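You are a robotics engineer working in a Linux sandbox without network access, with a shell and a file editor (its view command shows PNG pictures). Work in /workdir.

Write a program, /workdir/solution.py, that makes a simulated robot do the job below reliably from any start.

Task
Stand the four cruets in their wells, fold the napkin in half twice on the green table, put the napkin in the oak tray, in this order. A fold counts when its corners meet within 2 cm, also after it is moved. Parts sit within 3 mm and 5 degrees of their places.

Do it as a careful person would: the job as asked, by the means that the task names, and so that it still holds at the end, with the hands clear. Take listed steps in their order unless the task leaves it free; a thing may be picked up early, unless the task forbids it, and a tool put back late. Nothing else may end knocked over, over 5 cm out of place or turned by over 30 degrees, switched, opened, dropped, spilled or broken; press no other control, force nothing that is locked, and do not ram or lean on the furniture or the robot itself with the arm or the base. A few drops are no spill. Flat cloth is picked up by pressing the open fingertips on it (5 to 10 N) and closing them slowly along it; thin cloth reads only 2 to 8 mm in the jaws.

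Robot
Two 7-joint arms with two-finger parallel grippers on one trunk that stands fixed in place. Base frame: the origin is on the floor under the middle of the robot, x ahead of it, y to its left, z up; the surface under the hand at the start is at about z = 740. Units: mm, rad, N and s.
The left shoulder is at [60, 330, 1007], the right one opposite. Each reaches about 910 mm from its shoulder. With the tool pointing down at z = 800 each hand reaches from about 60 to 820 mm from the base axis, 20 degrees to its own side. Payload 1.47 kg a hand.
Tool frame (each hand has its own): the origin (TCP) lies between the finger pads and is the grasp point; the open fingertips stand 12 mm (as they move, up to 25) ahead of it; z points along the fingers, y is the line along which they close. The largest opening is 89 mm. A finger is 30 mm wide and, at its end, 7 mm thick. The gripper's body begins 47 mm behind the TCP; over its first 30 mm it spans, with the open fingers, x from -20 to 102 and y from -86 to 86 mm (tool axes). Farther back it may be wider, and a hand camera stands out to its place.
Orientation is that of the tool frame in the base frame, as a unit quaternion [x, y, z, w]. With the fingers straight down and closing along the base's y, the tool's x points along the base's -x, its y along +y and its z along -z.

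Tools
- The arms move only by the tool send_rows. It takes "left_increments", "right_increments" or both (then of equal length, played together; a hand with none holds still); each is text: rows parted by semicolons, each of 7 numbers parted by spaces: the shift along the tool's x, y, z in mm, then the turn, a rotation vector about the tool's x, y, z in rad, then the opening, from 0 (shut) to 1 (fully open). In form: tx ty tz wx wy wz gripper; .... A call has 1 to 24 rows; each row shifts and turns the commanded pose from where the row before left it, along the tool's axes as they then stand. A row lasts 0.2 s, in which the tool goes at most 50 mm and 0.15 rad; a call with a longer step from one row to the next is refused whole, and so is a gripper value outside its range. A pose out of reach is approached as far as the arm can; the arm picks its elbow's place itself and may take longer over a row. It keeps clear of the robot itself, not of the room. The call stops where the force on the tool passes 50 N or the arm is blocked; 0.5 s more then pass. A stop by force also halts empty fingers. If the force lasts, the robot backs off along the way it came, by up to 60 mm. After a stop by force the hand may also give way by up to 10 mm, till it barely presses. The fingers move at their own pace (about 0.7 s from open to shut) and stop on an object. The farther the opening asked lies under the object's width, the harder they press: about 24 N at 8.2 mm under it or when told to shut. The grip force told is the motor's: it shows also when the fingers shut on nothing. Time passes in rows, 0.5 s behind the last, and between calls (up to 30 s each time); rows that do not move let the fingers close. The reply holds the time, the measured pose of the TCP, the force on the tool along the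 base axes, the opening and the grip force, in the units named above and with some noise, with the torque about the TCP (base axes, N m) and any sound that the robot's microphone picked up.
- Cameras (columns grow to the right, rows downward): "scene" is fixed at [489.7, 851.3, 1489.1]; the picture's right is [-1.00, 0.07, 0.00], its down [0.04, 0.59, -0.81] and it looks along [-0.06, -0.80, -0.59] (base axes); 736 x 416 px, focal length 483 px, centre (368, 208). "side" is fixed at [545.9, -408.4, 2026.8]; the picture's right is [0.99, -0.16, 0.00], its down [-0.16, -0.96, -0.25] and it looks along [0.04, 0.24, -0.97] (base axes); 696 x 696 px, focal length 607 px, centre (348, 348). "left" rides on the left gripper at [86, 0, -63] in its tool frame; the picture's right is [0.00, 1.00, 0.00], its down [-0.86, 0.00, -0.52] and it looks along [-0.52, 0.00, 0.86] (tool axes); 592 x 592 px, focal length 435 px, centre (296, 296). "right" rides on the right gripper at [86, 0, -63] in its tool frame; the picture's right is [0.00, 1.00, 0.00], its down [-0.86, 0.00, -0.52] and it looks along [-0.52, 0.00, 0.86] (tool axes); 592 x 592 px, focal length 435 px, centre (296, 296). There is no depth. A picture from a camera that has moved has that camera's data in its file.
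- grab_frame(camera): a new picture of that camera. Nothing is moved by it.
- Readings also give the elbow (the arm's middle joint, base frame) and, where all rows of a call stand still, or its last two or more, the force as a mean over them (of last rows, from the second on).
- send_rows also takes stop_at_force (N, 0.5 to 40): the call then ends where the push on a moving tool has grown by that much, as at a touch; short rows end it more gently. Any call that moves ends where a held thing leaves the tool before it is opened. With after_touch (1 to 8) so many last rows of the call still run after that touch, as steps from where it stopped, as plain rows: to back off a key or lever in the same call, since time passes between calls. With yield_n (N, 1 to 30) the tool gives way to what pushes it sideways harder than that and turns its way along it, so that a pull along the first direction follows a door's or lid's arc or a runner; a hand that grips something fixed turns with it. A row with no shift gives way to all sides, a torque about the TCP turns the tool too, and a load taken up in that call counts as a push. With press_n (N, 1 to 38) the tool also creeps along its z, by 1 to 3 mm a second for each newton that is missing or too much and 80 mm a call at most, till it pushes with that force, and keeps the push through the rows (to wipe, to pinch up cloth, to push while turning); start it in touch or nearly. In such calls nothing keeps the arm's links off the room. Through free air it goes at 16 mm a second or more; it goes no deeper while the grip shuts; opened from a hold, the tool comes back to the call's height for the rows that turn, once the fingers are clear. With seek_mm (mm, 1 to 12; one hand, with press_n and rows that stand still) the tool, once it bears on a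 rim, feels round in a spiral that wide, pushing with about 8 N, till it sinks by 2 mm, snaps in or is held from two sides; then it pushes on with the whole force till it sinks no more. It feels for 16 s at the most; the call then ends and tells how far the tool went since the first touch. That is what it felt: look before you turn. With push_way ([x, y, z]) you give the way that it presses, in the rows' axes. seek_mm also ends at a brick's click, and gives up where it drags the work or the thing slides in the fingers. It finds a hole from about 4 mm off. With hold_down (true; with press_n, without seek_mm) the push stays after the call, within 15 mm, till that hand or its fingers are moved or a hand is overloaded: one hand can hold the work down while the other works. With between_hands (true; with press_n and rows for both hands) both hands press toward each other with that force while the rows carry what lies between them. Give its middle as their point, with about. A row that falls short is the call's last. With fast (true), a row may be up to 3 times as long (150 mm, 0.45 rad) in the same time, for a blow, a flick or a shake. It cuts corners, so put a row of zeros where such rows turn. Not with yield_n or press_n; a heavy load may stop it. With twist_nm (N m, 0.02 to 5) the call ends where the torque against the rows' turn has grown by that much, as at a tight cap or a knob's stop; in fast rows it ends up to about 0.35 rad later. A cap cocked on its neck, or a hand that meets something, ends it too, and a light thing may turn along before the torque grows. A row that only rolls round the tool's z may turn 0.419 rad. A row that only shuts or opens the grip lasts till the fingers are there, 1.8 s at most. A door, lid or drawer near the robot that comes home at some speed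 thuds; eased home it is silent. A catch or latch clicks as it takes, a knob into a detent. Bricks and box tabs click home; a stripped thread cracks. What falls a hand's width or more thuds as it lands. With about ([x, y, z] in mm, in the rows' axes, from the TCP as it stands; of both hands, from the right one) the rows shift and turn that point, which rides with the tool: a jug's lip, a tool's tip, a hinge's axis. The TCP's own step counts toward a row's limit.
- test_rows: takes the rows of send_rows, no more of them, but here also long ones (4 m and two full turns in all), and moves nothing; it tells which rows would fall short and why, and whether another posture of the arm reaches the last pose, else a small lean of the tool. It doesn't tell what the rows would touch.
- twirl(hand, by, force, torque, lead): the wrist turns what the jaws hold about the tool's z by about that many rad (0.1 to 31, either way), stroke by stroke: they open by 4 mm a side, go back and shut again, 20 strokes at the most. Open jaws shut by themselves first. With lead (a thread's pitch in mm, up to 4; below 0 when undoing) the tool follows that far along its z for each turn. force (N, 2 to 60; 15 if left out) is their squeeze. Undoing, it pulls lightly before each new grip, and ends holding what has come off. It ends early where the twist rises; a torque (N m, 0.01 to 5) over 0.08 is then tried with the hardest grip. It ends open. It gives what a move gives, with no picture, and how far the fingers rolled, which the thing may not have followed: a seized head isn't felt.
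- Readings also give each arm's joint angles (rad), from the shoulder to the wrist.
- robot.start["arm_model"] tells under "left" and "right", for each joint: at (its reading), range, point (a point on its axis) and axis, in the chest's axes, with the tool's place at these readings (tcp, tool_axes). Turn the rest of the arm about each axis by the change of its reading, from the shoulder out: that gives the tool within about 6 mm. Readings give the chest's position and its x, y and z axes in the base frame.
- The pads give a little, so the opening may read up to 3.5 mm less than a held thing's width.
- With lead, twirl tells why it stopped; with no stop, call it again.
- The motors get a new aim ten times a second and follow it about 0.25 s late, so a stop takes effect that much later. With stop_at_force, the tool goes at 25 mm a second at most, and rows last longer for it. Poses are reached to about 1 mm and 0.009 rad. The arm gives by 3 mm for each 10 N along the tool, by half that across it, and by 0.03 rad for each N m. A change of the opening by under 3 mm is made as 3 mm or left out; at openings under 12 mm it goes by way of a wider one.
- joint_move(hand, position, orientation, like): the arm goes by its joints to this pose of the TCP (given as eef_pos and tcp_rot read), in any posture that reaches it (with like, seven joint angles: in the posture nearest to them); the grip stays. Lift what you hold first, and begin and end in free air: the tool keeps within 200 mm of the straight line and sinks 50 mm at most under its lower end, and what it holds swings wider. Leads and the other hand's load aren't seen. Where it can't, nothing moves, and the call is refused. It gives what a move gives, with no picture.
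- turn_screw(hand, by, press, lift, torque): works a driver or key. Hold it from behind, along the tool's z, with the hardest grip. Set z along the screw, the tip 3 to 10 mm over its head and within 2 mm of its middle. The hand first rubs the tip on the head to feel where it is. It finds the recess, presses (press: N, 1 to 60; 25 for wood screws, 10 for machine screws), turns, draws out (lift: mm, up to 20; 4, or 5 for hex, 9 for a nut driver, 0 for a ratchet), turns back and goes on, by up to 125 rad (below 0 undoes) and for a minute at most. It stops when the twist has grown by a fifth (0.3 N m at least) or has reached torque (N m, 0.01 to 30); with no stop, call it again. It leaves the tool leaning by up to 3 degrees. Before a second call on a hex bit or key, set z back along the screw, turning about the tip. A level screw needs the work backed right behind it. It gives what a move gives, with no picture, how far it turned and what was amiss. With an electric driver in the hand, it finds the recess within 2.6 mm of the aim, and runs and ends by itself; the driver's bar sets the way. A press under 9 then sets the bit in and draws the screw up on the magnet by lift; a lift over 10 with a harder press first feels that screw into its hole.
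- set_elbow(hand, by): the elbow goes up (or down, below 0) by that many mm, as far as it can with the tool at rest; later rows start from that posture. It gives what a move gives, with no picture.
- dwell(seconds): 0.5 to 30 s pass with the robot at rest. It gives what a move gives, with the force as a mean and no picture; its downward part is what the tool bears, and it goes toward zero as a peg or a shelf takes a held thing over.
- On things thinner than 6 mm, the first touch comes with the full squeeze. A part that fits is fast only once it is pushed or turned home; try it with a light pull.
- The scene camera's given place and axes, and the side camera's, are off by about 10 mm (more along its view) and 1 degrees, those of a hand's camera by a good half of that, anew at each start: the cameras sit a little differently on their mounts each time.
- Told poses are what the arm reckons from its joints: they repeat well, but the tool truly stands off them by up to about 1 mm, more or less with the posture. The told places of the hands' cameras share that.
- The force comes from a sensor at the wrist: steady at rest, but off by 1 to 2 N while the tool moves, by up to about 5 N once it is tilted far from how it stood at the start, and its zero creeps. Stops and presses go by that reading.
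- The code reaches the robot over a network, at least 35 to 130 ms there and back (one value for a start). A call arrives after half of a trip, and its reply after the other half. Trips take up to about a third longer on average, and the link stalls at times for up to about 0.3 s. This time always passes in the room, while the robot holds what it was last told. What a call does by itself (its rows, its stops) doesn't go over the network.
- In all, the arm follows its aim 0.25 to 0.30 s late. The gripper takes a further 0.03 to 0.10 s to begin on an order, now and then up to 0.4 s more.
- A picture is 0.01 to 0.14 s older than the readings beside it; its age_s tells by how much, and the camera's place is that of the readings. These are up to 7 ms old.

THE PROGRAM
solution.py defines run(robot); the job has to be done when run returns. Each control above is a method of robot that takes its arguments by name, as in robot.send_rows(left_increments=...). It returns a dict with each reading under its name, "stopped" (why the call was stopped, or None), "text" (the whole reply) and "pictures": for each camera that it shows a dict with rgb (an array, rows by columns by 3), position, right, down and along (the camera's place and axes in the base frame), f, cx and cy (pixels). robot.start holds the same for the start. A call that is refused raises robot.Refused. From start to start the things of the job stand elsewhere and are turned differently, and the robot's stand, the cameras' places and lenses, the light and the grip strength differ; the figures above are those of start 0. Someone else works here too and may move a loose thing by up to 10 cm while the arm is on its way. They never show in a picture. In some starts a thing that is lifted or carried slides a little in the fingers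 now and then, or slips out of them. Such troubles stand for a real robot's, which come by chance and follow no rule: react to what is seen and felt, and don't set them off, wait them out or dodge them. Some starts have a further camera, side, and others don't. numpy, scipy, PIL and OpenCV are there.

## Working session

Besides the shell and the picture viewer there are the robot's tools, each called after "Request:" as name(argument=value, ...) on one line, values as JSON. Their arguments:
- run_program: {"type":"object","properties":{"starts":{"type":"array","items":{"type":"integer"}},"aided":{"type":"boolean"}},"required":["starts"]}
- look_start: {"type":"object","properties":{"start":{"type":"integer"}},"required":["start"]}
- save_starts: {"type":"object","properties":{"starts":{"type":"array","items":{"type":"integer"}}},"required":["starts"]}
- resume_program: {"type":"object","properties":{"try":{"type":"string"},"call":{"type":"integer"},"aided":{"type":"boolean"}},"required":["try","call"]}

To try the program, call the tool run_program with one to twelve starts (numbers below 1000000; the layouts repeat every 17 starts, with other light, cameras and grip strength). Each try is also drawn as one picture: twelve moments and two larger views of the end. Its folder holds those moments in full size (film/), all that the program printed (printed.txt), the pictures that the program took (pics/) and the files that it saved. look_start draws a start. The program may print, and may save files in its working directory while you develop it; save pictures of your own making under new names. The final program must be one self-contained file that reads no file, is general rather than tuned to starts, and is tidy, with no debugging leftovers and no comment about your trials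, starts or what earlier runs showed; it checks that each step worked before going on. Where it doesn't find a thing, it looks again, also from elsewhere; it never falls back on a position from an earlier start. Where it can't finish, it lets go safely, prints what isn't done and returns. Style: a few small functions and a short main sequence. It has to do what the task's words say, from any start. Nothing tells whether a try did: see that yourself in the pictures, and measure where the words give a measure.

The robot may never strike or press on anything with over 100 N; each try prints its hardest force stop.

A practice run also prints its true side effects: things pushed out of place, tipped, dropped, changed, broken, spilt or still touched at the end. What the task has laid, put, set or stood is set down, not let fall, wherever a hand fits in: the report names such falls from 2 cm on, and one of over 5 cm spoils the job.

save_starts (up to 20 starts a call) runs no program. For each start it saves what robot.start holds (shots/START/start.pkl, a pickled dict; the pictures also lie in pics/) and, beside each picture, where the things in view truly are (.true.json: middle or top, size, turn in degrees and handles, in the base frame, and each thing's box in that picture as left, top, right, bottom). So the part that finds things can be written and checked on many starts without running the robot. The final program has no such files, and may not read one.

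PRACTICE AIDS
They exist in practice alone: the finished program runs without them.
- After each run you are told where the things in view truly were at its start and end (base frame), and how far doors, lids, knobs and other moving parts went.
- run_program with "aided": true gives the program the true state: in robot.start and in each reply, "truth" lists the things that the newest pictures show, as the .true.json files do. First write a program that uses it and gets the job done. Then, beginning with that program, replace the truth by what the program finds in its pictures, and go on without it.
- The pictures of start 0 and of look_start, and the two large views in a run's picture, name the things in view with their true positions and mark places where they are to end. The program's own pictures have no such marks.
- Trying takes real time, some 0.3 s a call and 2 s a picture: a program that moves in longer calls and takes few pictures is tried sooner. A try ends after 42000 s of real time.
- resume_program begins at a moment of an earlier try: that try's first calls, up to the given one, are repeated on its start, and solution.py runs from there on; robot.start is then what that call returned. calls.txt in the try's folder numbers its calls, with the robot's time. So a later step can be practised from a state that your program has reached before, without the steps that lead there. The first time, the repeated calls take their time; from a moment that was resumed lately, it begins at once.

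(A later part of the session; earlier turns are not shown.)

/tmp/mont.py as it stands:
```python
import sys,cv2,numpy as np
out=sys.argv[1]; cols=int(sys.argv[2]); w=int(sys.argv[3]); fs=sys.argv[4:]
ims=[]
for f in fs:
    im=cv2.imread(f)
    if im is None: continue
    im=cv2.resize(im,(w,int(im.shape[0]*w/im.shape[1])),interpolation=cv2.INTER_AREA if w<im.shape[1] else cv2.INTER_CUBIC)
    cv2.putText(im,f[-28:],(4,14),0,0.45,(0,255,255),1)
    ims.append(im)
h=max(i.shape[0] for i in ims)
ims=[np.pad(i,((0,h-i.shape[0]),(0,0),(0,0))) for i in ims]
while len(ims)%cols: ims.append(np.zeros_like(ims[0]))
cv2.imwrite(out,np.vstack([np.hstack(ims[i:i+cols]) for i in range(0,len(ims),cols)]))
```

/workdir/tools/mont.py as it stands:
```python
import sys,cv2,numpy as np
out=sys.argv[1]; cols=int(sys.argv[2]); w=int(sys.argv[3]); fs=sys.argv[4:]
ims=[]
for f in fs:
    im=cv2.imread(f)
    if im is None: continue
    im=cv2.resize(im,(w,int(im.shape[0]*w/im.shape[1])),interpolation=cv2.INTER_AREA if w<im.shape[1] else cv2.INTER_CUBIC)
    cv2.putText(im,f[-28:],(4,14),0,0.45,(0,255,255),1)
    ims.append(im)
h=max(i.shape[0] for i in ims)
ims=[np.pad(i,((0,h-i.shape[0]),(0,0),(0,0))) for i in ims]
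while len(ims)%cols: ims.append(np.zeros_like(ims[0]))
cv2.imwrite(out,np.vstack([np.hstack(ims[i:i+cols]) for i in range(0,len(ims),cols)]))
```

View /workdir/v/a.png

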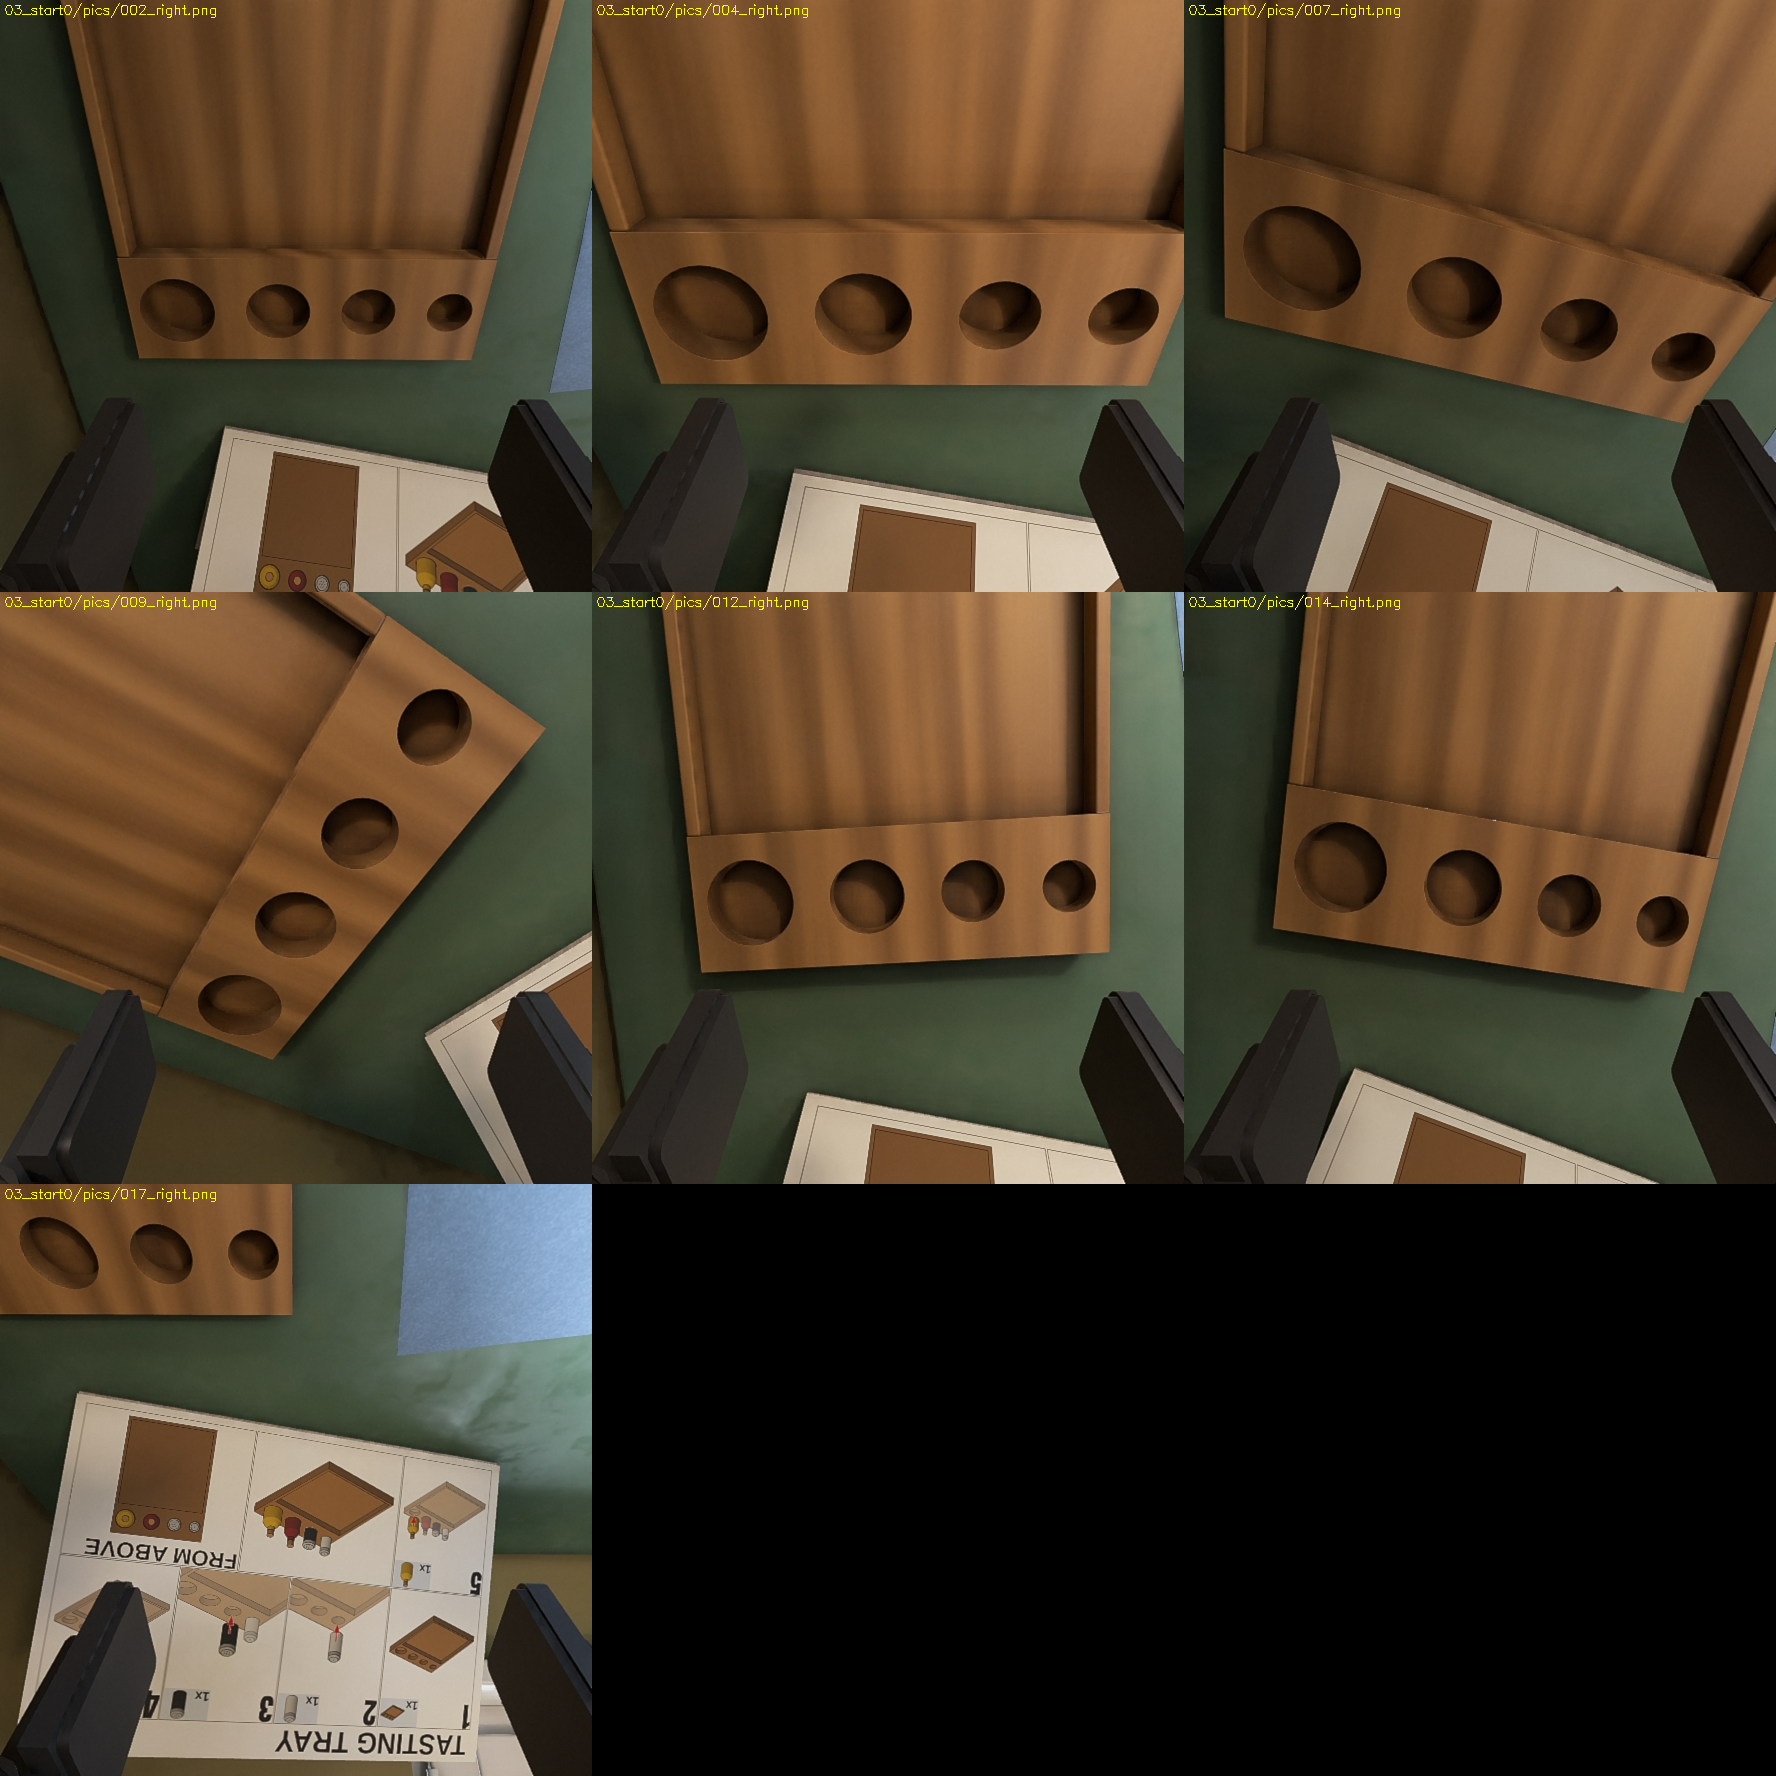

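View /workdir/runs/003_start0/film.png

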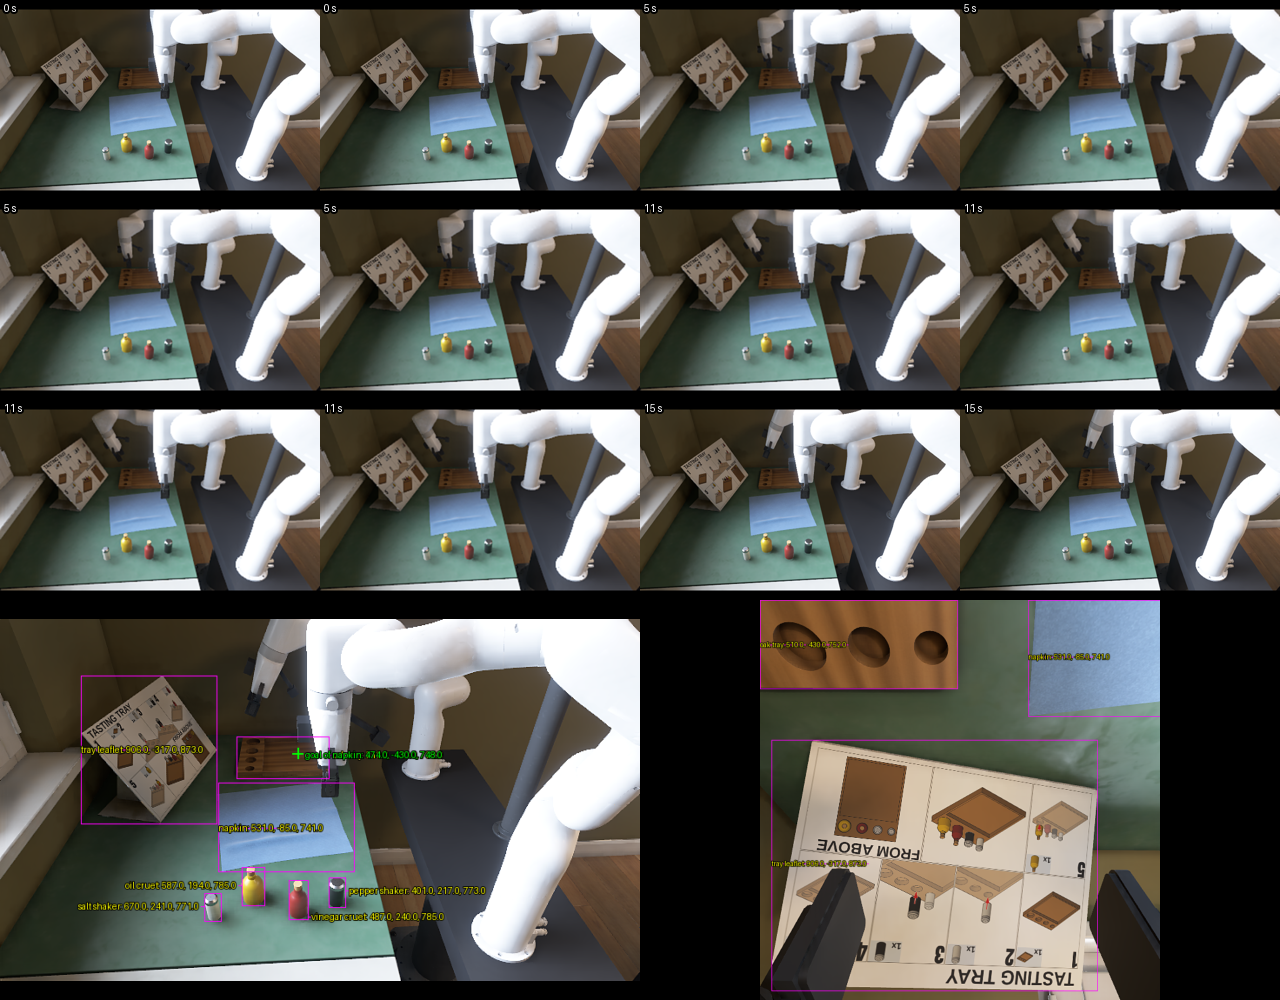

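```bash
cd /workdir; python3 tools/mont.py v/a.png 4 460 $(for i in 1 2 4 6 8 9 14 16; do echo shots/$i/pics/000_side.png; done); python3 - <<'E'
import pickle
for s in range(17):
    d=pickle.load(open(f'shots/{s}/start.pkl','rb'))
    print(s,d['right_elbow'],d['right_joint angles'],d['left_elbow'],d['left_joint angles'],d['right_tcp_rot'],d['left_tcp_rot'],d['pictures']['side']['position'])
E
```

```text
0 [86.1, -437.1, 1283.9] [1.445, -0.476, -0.833, 2.005, -0.347, 1.477, -2.435] [37.0, 365.0, 1302.0] [0.679, -0.305, -0.255, 2.075, -0.079, 1.363, -2.69] [0.0, 1.0, 0.0, 0.0] [-0.001, 1.0, 0.0, 0.0] [ 545.9 -408.4 2026.8]
1 [54.0, -495.8, 1254.4] [1.319, -0.714, -0.726, 2.11, -0.452, 1.6, -2.428] [145.0, 365.8, 1289.8] [-0.12, 0.15, -0.513, 1.747, 0.077, 1.264, 2.487] [0.001, 1.0, 0.0, 0.001] [0.001, 1.0, 0.0, 0.0] [ 879.  -207.7 2121.6]
2 [127.9, -285.9, 1292.9] [0.429, 0.101, 0.227, 1.861, -0.024, 1.183, -2.478] [39.9, 527.1, 1229.1] [1.293, -0.857, -0.714, 2.206, -0.517, 1.642, -2.405] [0.0, 1.0, 0.0, 0.0] [0.0, 1.0, -0.001, -0.001] [ 932.2   45.7 1976.4]
3 [91.9, -413.1, 1291.0] [1.45, -0.382, -0.906, 2.173, -0.316, 1.229, -2.452] [50.0, 304.1, 1302.9] [-0.941, -0.265, 0.14, 2.145, 0.038, 1.26, 2.321] [0.0, 1.0, 0.0, 0.0] [0.001, 1.0, 0.0, 0.0] [  88.3  628.9 1855.5]
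4 [76.0, -344.2, 1304.2] [0.925, -0.169, -0.407, 1.97, -0.068, 1.328, -2.602] [47.1, 467.9, 1271.1] [1.285, -0.628, -0.534, 2.072, -0.305, 1.628, -2.321] [0.0, 1.0, 0.0, 0.0] [0.0, 1.0, 0.002, -0.001] [ 365.7 -382.1 1986.9]
5 [87.9, -425.0, 1288.1] [1.438, -0.426, -0.881, 2.149, -0.339, 1.292, -2.44] [38.1, 413.2, 1291.9] [1.07, -0.449, -0.401, 2.091, -0.171, 1.468, -2.417] [0.0, 1.0, -0.001, 0.0] [-0.001, 1.0, -0.001, 0.0] [ 727.  -320.4 2014.5]
6 [74.0, -349.1, 1304.0] [0.962, -0.185, -0.449, 2.011, -0.082, 1.299, -2.599] [61.2, 488.0, 1259.1] [1.297, -0.639, -0.998, 2.255, -0.546, 1.311, -2.585] [0.001, 1.0, 0.0, 0.0] [0.0, 1.0, 0.0, 0.0] [ 124.9  237.3 1968.2]
7 [36.1, -406.1, 1294.0] [1.028, -0.431, -0.368, 2.068, -0.148, 1.48, -2.435] [46.0, 358.9, 1302.9] [0.681, -0.271, -0.253, 2.178, -0.072, 1.225, -2.681] [0.001, 1.0, 0.001, -0.001] [0.0, 1.0, 0.0, 0.0] [ 290.7 -149.5 2026.4]
8 [79.0, -324.0, 1303.8] [0.641, -0.112, -0.131, 2.049, -0.016, 1.203, -2.627] [60.9, 423.0, 1289.9] [1.138, -0.407, -0.859, 2.161, -0.318, 1.272, -2.724] [-0.002, 1.0, 0.0, 0.0] [0.0, 1.0, 0.0, -0.001] [-332.7 1115.3 1392.1]
9 [82.0, -361.9, 1302.0] [1.178, -0.213, -0.665, 2.129, -0.141, 1.183, -2.564] [62.1, 483.1, 1262.1] [1.288, -0.611, -1.03, 2.232, -0.536, 1.299, -2.634] [0.0, 1.0, 0.0, 0.0] [0.0, 1.0, 0.0, 0.0] [  89.8    3.5 1968.3]
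10 [67.0, -474.1, 1266.9] [1.365, -0.621, -0.768, 2.084, -0.417, 1.536, -2.428] [49.9, 386.8, 1298.9] [1.059, -0.349, -0.375, 2.073, -0.127, 1.396, -2.414] [0.0, 1.0, 0.0, 0.0] [-0.001, 1.0, 0.0, 0.0] [ 618.4 -304.6 2050.3]
11 [76.0, -345.0, 1304.0] [0.932, -0.169, -0.429, 2.096, -0.075, 1.201, -2.606] [103.1, 463.1, 1270.1] [1.538, -0.538, -1.152, 2.155, -0.513, 1.265, -2.527] [0.0, 1.0, 0.0, 0.0] [-0.001, 1.0, 0.0, 0.001] [  15.2 -213.  2285.5]
12 [82.1, -445.3, 1280.9] [1.428, -0.506, -0.82, 2.032, -0.365, 1.478, -2.431] [21.0, 378.1, 1298.2] [0.66, -0.374, -0.283, 2.222, -0.108, 1.285, -2.717] [0.0, 1.0, 0.0, 0.0] [0.001, 1.0, 0.002, -0.001] [ 765.   -62.7 2057.7]
13 [95.1, -392.0, 1295.9] [1.456, -0.307, -0.904, 2.128, -0.255, 1.218, -2.475] [31.8, 370.1, 1301.1] [0.67, -0.326, -0.272, 2.213, -0.091, 1.244, -2.7] [0.0, 1.0, 0.0, 0.0] [-0.001, 1.0, 0.0, 0.0] [ 178.3  -42.6 2018.2]
14 [90.1, -309.9, 1302.9] [0.45, -0.059, 0.094, 1.936, 0.005, 1.264, -2.599] [74.8, 343.9, 1303.9] [0.634, -0.15, -0.387, 2.066, -0.061, 1.215, -2.871] [-0.001, 1.0, 0.0, 0.0] [0.0, 1.0, 0.0, 0.0] [ 166.2 -217.5 1964.9]
15 [81.0, -447.0, 1280.0] [1.424, -0.513, -0.813, 2.025, -0.367, 1.489, -2.433] [55.0, 349.8, 1303.8] [0.682, -0.227, -0.243, 2.199, -0.059, 1.164, -2.672] [-0.001, 1.0, 0.0, 0.001] [0.0, 1.0, 0.0, 0.0] [ 742.6 -228.3 2025.7]
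16 [89.9, -310.2, 1302.0] [0.449, -0.058, 0.096, 1.97, 0.005, 1.227, -2.599] [59.0, 450.1, 1280.0] [1.194, -0.487, -0.981, 2.213, -0.424, 1.244, -2.726] [0.0, 1.0, 0.0, 0.001] [0.0, 1.0, 0.0, 0.0] [ 342.2  -84.2 2029.6]
```

View /workdir/v/a.png

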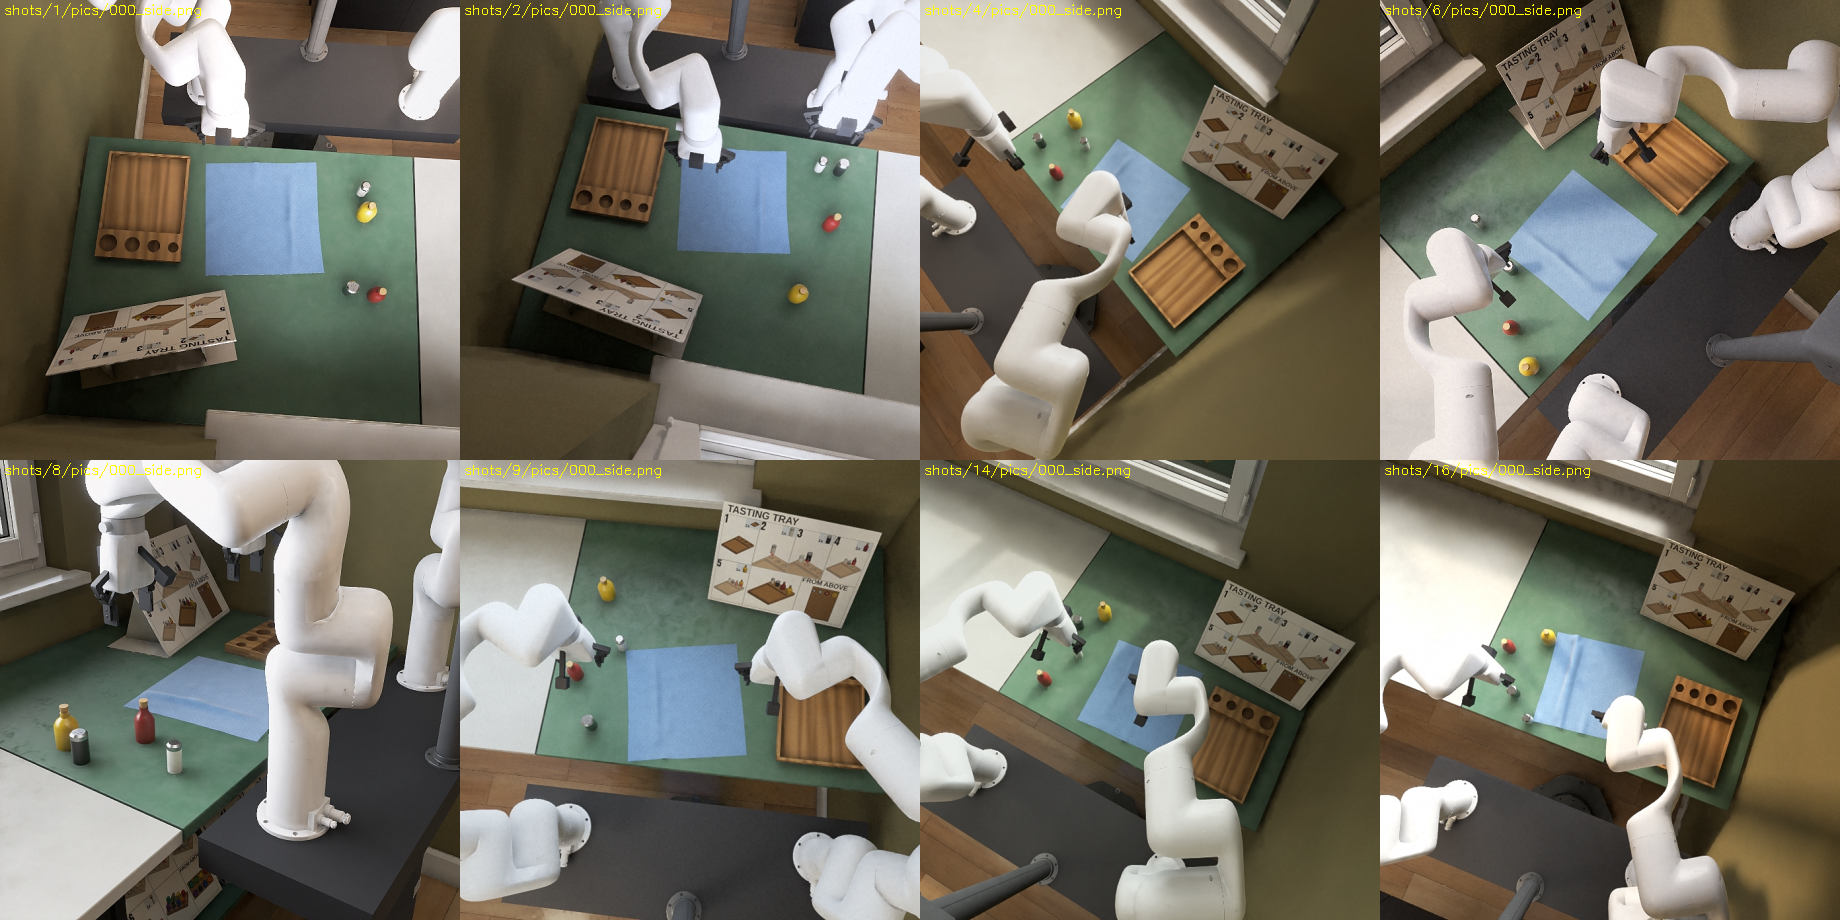

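```bash
cd /workdir; cat > dev/kin.py <<'E'
import numpy as np, pickle
from scipy.spatial.transform import Rotation as Rot
d=pickle.load(open('/workdir/shots/0/start.pkl','rb'))
M=d['arm_model']; CH=np.array(d['chest position'])
def fk(h,q):
    m=M[h]; R=np.eye(3); t=np.zeros(3); pts=[];axs=[]
    for i in range(7):
        p=np.array(m['point'][i]); a=np.array(m['axis'][i]); a=a/np.linalg.norm(a)
        pts.append(R@p+t+CH); axs.append(R@a)
        Ri=Rot.from_rotvec(a*(q[i]-m['at'][i])).as_matrix()
        t=t+R@(p-Ri@p); R=R@Ri
    return R@np.array(m['tcp'])+t+CH, R@np.array(m['tool_axes']).T, np.array(pts), np.array(axs)
def jac(h,q):
    p,R,pts,axs=fk(h,q)
    return np.vstack([np.cross(axs,p-pts).T/1000,axs.T])
def track(h,q,p1,R1,n=40,w=1.0):
    q=np.array(q,float); p0,R0,_,_=fk(h,q); rv=Rot.from_matrix(R1@R0.T).as_rotvec()
    for k in range(1,n+1):
        pt=p0+(p1-p0)*k/n; Rt=Rot.from_rotvec(rv*k/n).as_matrix()@R0
        for _ in range(3):
            p,R,_,_=fk(h,q); e=np.r_[(pt-p)/1000,Rot.from_matrix(Rt@R.T).as_rotvec()]
            J=jac(h,q); q+=J.T@np.linalg.solve(J@J.T+1e-5*np.eye(6),e)
    return q
def down(yaw=0.0, pitch=0.0):
    return (Rot.from_euler('z',yaw,degrees=True)*Rot.from_euler('y',pitch,degrees=True)*Rot.from_quat([0,1,0,0])).as_matrix()
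if __name__=='__main__':
    np.set_printoptions(precision=3,suppress=True)
    q=M['right']['at']
    q=track('right',q,np.array([560,-429.8,946.6]),down()); print(q,fk('right',q)[2][3]); print('real 1.751, -0.59, -1.712, 1.88, -0.62, 1.237, -2.902')
    q=track('right',q,np.array([611.7, -430.5, 861.3]),down()); print(q,fk('right',q)[2][3]); print('real 2.042, -0.794, -1.974, 1.759, -0.799, 1.152, -2.822')
    for h in M:
        p,R,pts,axs=fk(h,np.zeros(7)); print(h,p,R); print(np.c_[pts,axs])
E
python3 dev/kin.py
```

```text
[ 1.764 -0.54  -1.75   1.887 -0.571  1.209 -2.933] [ 140.989 -475.717 1253.527]
real 1.751, -0.59, -1.712, 1.88, -0.62, 1.237, -2.902
[ 2.067 -0.751 -2.024  1.765 -0.749  1.122 -2.849] [ 204.638 -498.054 1205.509]
real 2.042, -0.794, -1.974, 1.759, -0.799, 1.152, -2.822
left [ -40.973  329.922 1889.169] [[-1. -0.  0.]
 [ 0. -1. -0.]
 [ 0. -0.  1.]]
[[  59.9    329.9   1006.9      0.       0.      -1.   ]
 [  59.9    329.9   1006.9      0.       1.       0.   ]
 [  59.881  329.866 1299.865   -0.      -0.      -1.   ]
 [ 112.448  329.887 1299.873    0.       1.       0.   ]
 [  34.992  329.832 1642.389   -0.       0.      -1.   ]
 [  34.992  329.832 1642.389    0.       1.       0.   ]
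 [ -40.983  329.883 1739.369   -0.       0.      -1.   ]]
right [ -41.277 -330.292 1889.189] [[-1.  0. -0.]
 [-0. -1. -0.]
 [-0. -0.  1.]]
[[  59.9   -330.1   1006.9      0.       0.       1.   ]
 [  59.9   -330.1   1006.9     -0.       1.       0.   ]
 [  59.93  -330.131 1299.923   -0.       0.       1.   ]
 [ 112.388 -330.08  1299.902   -0.       1.       0.   ]
 [  34.815 -330.153 1642.34    -0.      -0.       1.   ]
 [  34.815 -330.153 1642.34    -0.       1.       0.   ]
 [ -41.244 -330.217 1739.389   -0.      -0.       1.   ]]
```

```bash
cd /workdir; cat > dev/lib.py <<'E'
import numpy as np, time, pickle, cv2
from scipy.spatial.transform import Rotation as Rot
np.set_printoptions(precision=1,suppress=True,linewidth=200)
TABLE=740.0; GAP=88.9
def down(yaw=0.0, lean=0.0, toward=0.0):
    """fingers down, turned by yaw; fingertips leaning by lean towards the heading toward"""
    t=np.radians(toward); ax=np.array([np.sin(t),-np.cos(t),0])
    return Rot.from_rotvec(ax*np.radians(lean))*Rot.from_euler('z',yaw,degrees=True)*Rot.from_quat([0,1,0,0])
def tip(gap): return 12+np.sqrt(55**2-(35.465-(GAP-gap)/2)**2)-42.04
def unit(deg): return np.array([np.cos(np.radians(deg)),np.sin(np.radians(deg)),0])
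UP=np.array([0,0,1.0])
class Bot:
    def __init__(s,robot):
        s.robot=robot; s.r=dict(robot.start); s.g={h:min(1,s.r[h+'_finger_gap']/GAP) for h in('left','right')}; s.n=0; s.t0=time.time()
        for h in s.g:
            if s.r[h+'_grasp_force']>5: s.g[h]=0
        s.truth=s.r.get('truth')
    def pose(s,h): return np.array(s.r[h+'_eef_pos'],float), Rot.from_quat(s.r[h+'_tcp_rot'])
    def took(s,r):
        s.r.update(r); s.n+=1
        ex=[l for l in r['text'].split('\n') if not l.startswith(('left_','right_','chest','time_s')) and 'joints allow' not in l and 'stops so far' not in l]
        if ex: print('  #',s.n,r.get('time_s'),ex)
        return r.get('stopped')
    def play(s,paths,**kw):
        """paths: hand -> list of (p,R,g)"""
        n=len(next(iter(paths.values())))
        prev={h:s.pose(h) for h in paths}
        for i in range(0,n,24):
            args={}
            for h,path in paths.items():
                p0,R0=prev[h]; rows=[]
                for p,R,g in path[i:i+24]:
                    rows.append(' '.join('%.4f'%v for v in [*R0.inv().apply(p-p0),*(R0.inv()*R).as_rotvec(),g])); p0,R0=p,R; s.g[h]=g
                prev[h]=(p0,R0); args[h+'_increments']=';'.join(rows)
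            st=s.took(s.robot.send_rows(**args,**kw))
            if st: return st
    def go(s,goals,step=40,turn=0.13,**kw):
        """goals: hand -> (p,R,g) ; None keeps"""
        G={}; n=1
        for h,(p,R,g) in goals.items():
            p0,R0=s.pose(h); p=p0 if p is None else np.array(p,float); R=R0 if R is None else R; g=s.g[h] if g is None else g/GAP
            G[h]=(p0,R0,p,(R*R0.inv()).as_rotvec(),g)
            n=int(max(n,np.ceil(np.linalg.norm(p-p0)/step),np.ceil((R*R0.inv()).magnitude()/turn)))
        return s.play({h:[(p0+(p-p0)*k/n,Rot.from_rotvec(rv*k/n)*R0,g) for k in range(1,n+1)] for h,(p0,R0,p,rv,g) in G.items()},**kw)
    def grip(s,hands,gaps,**kw):
        return s.play({h:[(*s.pose(h),g/GAP) for g in gaps] for h in hands},**kw)
    def jm(s,h,p,R,like):
        return s.took(s.robot.joint_move(hand=h,position=[float(v) for v in p],orientation=[float(v) for v in R.as_quat()],like=[float(v) for v in like]))
    def snap(s,*cams):
        out=[]
        for c in cams:
            r=s.robot.grab_frame(camera=c); s.n+=1; s.truth=r.get('truth'); out.append(r['pictures'][c])
        return out
    def thing(s,name): return [t for t in s.truth if t['name']==name and 'centre' in t][0]
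    def nap(s,tag=''):
        t=s.thing('napkin'); c=np.array(t['own_corners']); print('NAP',tag,'call',s.n,'t',s.r['time_s'],'real',round(time.time()-s.t0),c.astype(int).tolist(),'top',t['top_z'],'open',t.get('lies_open'),{k:v for k,v in t.items() if k not in('name','centre','corners','top_z','own_corners','lies_open','box')})
        return c
    def say(s,tag,*hands):
        for h in hands: print(tag,h,'call',s.n,'t',s.r['time_s'],s.r[h+'_eef_pos'],'F',s.r[h+'_force'],'gap',s.r[h+'_finger_gap'],s.r[h+'_grasp_force'],'elb',s.r[h+'_elbow'],'q',s.r[h+'_joint angles'])
def posture(b,h,p,yaw,inward=0.9):
    sg=1 if h=='right' else -1
    az=sg*np.arctan2(p[1]+sg*330,p[0]-60)
    like=[az+inward,0.45,-inward,1.9,0.3,1.2,np.clip(az-np.pi-sg*np.radians(yaw),-3,3)]
    return b.jm(h,p,down(yaw),like)
E
cat > dev/e1.py <<'E'
def run(robot):
    b=Bot(robot); FR,FL,NL,NR=b.nap('start')
    u=(FR+FL-NL-NR); u[2]=0; u/=np.linalg.norm(u); v=np.cross(UP,u); a=np.degrees(np.arctan2(u[1],u[0]))
    posture(b,'right',[480,-200,980],-90); posture(b,'left',[480,200,980],90,0.0); b.say('post','left','right')
    ins=20; op=30
    P={'left':FL-u*ins-v*18,'right':FR-u*ins+v*18}; R={'left':down(a+90),'right':down(a-90)}
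    for h in P: P[h][2]=TABLE+tip(op)
    b.go({h:(P[h]+UP*100,R[h],op) for h in P})
    b.go({h:(P[h]+UP*6,R[h],op) for h in P},step=25); b.say('above',*P)
    b.snap('left','right')
    for h in P:
        b.grip([h],[op]*3,press_n=7); b.say('pressed',h)
        b.grip([h],[26,22,18,14,10,6,0,0,0],press_n=7); b.say('closed',h)
    b.snap('left','right','side'); b.nap('pinched')
    b.go({h:(P[h]+UP*30-u*5,R[h],None) for h in P},step=10); b.say('lifted',*P)
    b.snap('left','right','side'); b.nap('lifted')
    L=np.linalg.norm(FL-NL); span=L-2*ins
    ts=np.linspace(0,1,23)[3:]
    paths={h:[(P[h]-u*span*(1-np.cos(np.pi*t))/2+UP*(110*np.sin(np.pi*t)+8*t),R[h],0) for t in ts] for h in P}
    b.play({h:paths[h][:10] for h in P}); b.snap('scene','side'); b.nap('mid')
    b.play({h:paths[h][10:] for h in P}); b.say('laid',*P); b.snap('left','right','side'); b.nap('laid')
    b.grip(list(P),[10,20,30,30]); b.snap('left','right'); b.nap('opened')
    b.go({h:(b.pose(h)[0]+UP*100,None,None) for h in P},step=15); b.snap('left','right','side'); b.nap('end')
E
cat dev/lib.py dev/e1.py > solution.py
```

```text
(no output)
```

Request:
run_program(starts=[0], aided=true)

```text
start 0: the program ran to its end; ended at 37 s after 31 calls; force stops 0; side effects: none; picture: runs/004_start0/film.png
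truly, at the start (base frame, mm): salt shaker middle [670.0, 241.0, 771.0], turned 95.0 degrees; pepper shaker middle [401.0, 217.0, 773.0], turned 11.0 degrees; vinegar cruet middle [487.0, 240.0, 785.0], turned -128.0 degrees; oil cruet middle [587.0, 194.0, 785.0], turned 138.0 degrees; napkin middle [531.0, -85.0, 741.0], its own corners [[723.0, -226.0, 741.0], [671.0, 106.0, 741.0], [339.0, 54.0, 741.0], [387.0, -273.0, 741.0]], 100% lying open; green table top [695.0, -133.0, 740.0], turned 90.0 degrees; oak tray top [474.0, -430.0, 748.0], turned 90.0 degrees; oak tray middle [510.0, -430.0, 752.0], turned -90.0 degrees
truly, at the end (base frame, mm): salt shaker middle [670.0, 241.0, 771.0], turned 95.0 degrees; pepper shaker middle [401.0, 217.0, 773.0], turned 11.0 degrees; vinegar cruet middle [487.0, 240.0, 785.0], turned -128.0 degrees; oil cruet middle [587.0, 194.0, 785.0], turned 138.0 degrees; napkin middle [467.0, -59.0, 744.0], its own corners [[631.0, -55.0, 741.0], [373.0, 67.0, 743.0], [311.0, 47.0, 741.0], [438.0, -266.0, 741.0]], 59% lying open; green table top [695.0, -133.0, 740.0], turned 90.0 degrees; oak tray top [474.0, -430.0, 748.0], turned 90.0 degrees; oak tray middle [510.0, -430.0, 752.0], turned -90.0 degrees
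200.3, 979.6] F [0.1, -0.3, 0.2] gap 88.9 0.0 elb [85.2, -337.1, 1304.0] q [0.745, -0.115, -0.428, 2.119, -0.054, 1.131, -1.227]
above left call 4 t 9.1 [653.9, 85.0, 770.8] F [0.1, 0.2, -0.2] gap 29.9 0.1 elb [287.0, 223.0, 1167.1] q [0.463, 0.826, -0.098, 1.41, 0.094, 0.916, -1.087]
above right call 4 t 9.1 [699.8, -210.9, 770.4] F [0.2, -0.3, 0.2] gap 29.9 0.0 elb [302.1, -240.1, 1155.0] q [0.424, 0.881, -0.34, 1.358, 0.323, 0.955, -1.709]
pressed left call 7 t 10.5 [655.2, 84.4, 766.6] F [-0.9, 0.6, 6.5] gap 29.9 0.4 elb [287.9, 222.0, 1165.2] q [0.461, 0.833, -0.096, 1.412, 0.094, 0.902, -1.087]
closed left call 8 t 13.8 [655.3, 84.0, 766.3] F [-0.4, 0.1, 7.4] gap 0.7 23.4 elb [288.0, 223.0, 1165.1] q [0.459, 0.834, -0.094, 1.412, 0.096, 0.901, -1.084]
pressed right call 9 t 15.0 [701.6, -210.4, 766.2] F [-0.1, -0.6, 5.3] gap 29.9 0.8 elb [304.0, -239.9, 1152.1] q [0.419, 0.894, -0.335, 1.353, 0.323, 0.946, -1.709]
closed right call 10 t 23.9 [702.0, -210.3, 765.5] F [-0.3, -0.3, 7.3] gap 0.0 18.7 elb [304.1, -241.1, 1151.9] q [0.414, 0.894, -0.328, 1.353, 0.325, 0.942, -1.705]
NAP pinched call 13 t 23.9 real 199 [[720, -213, 740], [669, 99, 741], [354, 56, 741], [419, -275, 741]] top 760.0 open 0.94 {}
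lifted left call 14 t 26.2 [647.3, 85.5, 788.4] F [0.0, -0.2, -0.5] gap 0.7 24.0 elb [278.1, 225.1, 1180.1] q [0.469, 0.773, -0.099, 1.447, 0.082, 0.932, -1.072]
lifted right call 14 t 26.2 [693.7, -212.3, 788.0] F [0.2, -0.2, 0.2] gap 0.0 18.8 elb [295.2, -243.2, 1167.9] q [0.426, 0.831, -0.339, 1.393, 0.298, 0.97, -1.702]
NAP lifted call 17 t 26.2 real 229 [[737, -203, 741], [669, 99, 752], [351, 55, 741], [418, -275, 741]] top 766.0 open 0.97 {}
NAP mid call 20 t 29.4 real 265 [[700, -100, 741], [514, 71, 845], [328, 49, 741], [433, -271, 741]] top 856.0 open 0.71 {}
laid left call 21 t 32.3 [360.8, 41.8, 772.7] F [0.0, -0.1, -0.3] gap 0.7 23.7 elb [142.0, 256.0, 1282.9] q [0.716, 0.202, 0.047, 2.438, -0.019, 0.508, -0.642]
laid right call 21 t 32.3 [407.7, -255.0, 773.3] F [0.2, -0.2, 0.2] gap 0.0 18.8 elb [121.9, -311.0, 1297.0] q [0.595, 0.045, -0.375, 2.66, 0.035, 0.442, -1.525]
NAP laid call 24 t 32.3 real 296 [[631, -55, 741], [373, 61, 750], [311, 47, 741], [438, -266, 741]] top 769.0 open 0.59 {}
NAP opened call 27 t 34.7 real 319 [[631, -55, 741], [375, 64, 743], [311, 47, 741], [438, -266, 741]] top 768.0 open 0.59 {}
NAP end call 31 t 37.0 real 338 [[631, -55, 741], [373, 67, 743], [311, 47, 741], [438, -266, 741]] top 768.0 open 0.59 {}
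```

```bash
cd /workdir; head -8 runs/004_start0/printed.txt; cat runs/004_start0/calls.txt | tr '\n' ';'; python3 tools/mont.py v/a.png 5 380 $(ls runs/004_start0/pics/*.png | grep -v 000_)
```

```text
NAP start call 0 t 0.0 real 0 [[723, -226, 741], [671, 106, 741], [339, 54, 741], [387, -273, 741]] top 752.0 open 1.0 {}
post left call 2 t 4.6 [480.2, 200.0, 979.9] F [0.2, 0.0, -0.1] gap 88.9 0.1 elb [83.1, 329.0, 1304.1] q [0.485, -0.105, -0.18, 2.117, -0.019, 1.133, -1.255]
post right call 2 t 4.6 [479.8, -200.3, 979.6] F [0.1, -0.3, 0.2] gap 88.9 0.0 elb [85.2, -337.1, 1304.0] q [0.745, -0.115, -0.428, 2.119, -0.054, 1.131, -1.227]
above left call 4 t 9.1 [653.9, 85.0, 770.8] F [0.1, 0.2, -0.2] gap 29.9 0.1 elb [287.0, 223.0, 1167.1] q [0.463, 0.826, -0.098, 1.41, 0.094, 0.916, -1.087]
above right call 4 t 9.1 [699.8, -210.9, 770.4] F [0.2, -0.3, 0.2] gap 29.9 0.0 elb [302.1, -240.1, 1155.0] q [0.424, 0.881, -0.34, 1.358, 0.323, 0.955, -1.709]
pressed left call 7 t 10.5 [655.2, 84.4, 766.6] F [-0.9, 0.6, 6.5] gap 29.9 0.4 elb [287.9, 222.0, 1165.2] q [0.461, 0.833, -0.096, 1.412, 0.094, 0.902, -1.087]
closed left call 8 t 13.8 [655.3, 84.0, 766.3] F [-0.4, 0.1, 7.4] gap 0.7 23.4 elb [288.0, 223.0, 1165.1] q [0.459, 0.834, -0.094, 1.412, 0.096, 0.901, -1.084]
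pressed right call 9 t 15.0 [701.6, -210.4, 766.2] F [-0.1, -0.6, 5.3] gap 29.9 0.8 elb [304.0, -239.9, 1152.1] q [0.419, 0.894, -0.335, 1.353, 0.323, 0.946, -1.709]
1 2.2 s joint_move;2 4.6 s joint_move;3 7.5 s send_rows;4 9.1 s send_rows;5 9.2 s grab_frame;6 9.3 s grab_frame;7 10.5 s send_rows;8 13.8 s send_rows;9 15.0 s send_rows;10 23.9 s send_rows;11 24.0 s grab_frame;12 24.1 s grab_frame;13 24.2 s grab_frame;14 26.2 s send_rows;15 26.4 s grab_frame;16 26.5 s grab_frame;17 26.6 s grab_frame;18 29.4 s send_rows;19 29.5 s grab_frame;20 29.6 s grab_frame;21 32.3 s send_rows;22 32.4 s grab_frame;23 32.5 s grab_frame;24 32.6 s grab_frame;25 34.7 s send_rows;26 34.8 s grab_frame;27 34.9 s grab_frame;28 37.0 s send_rows;29 37.1 s grab_frame;30 37.2 s grab_frame;31 37.3 s grab_frame;
```

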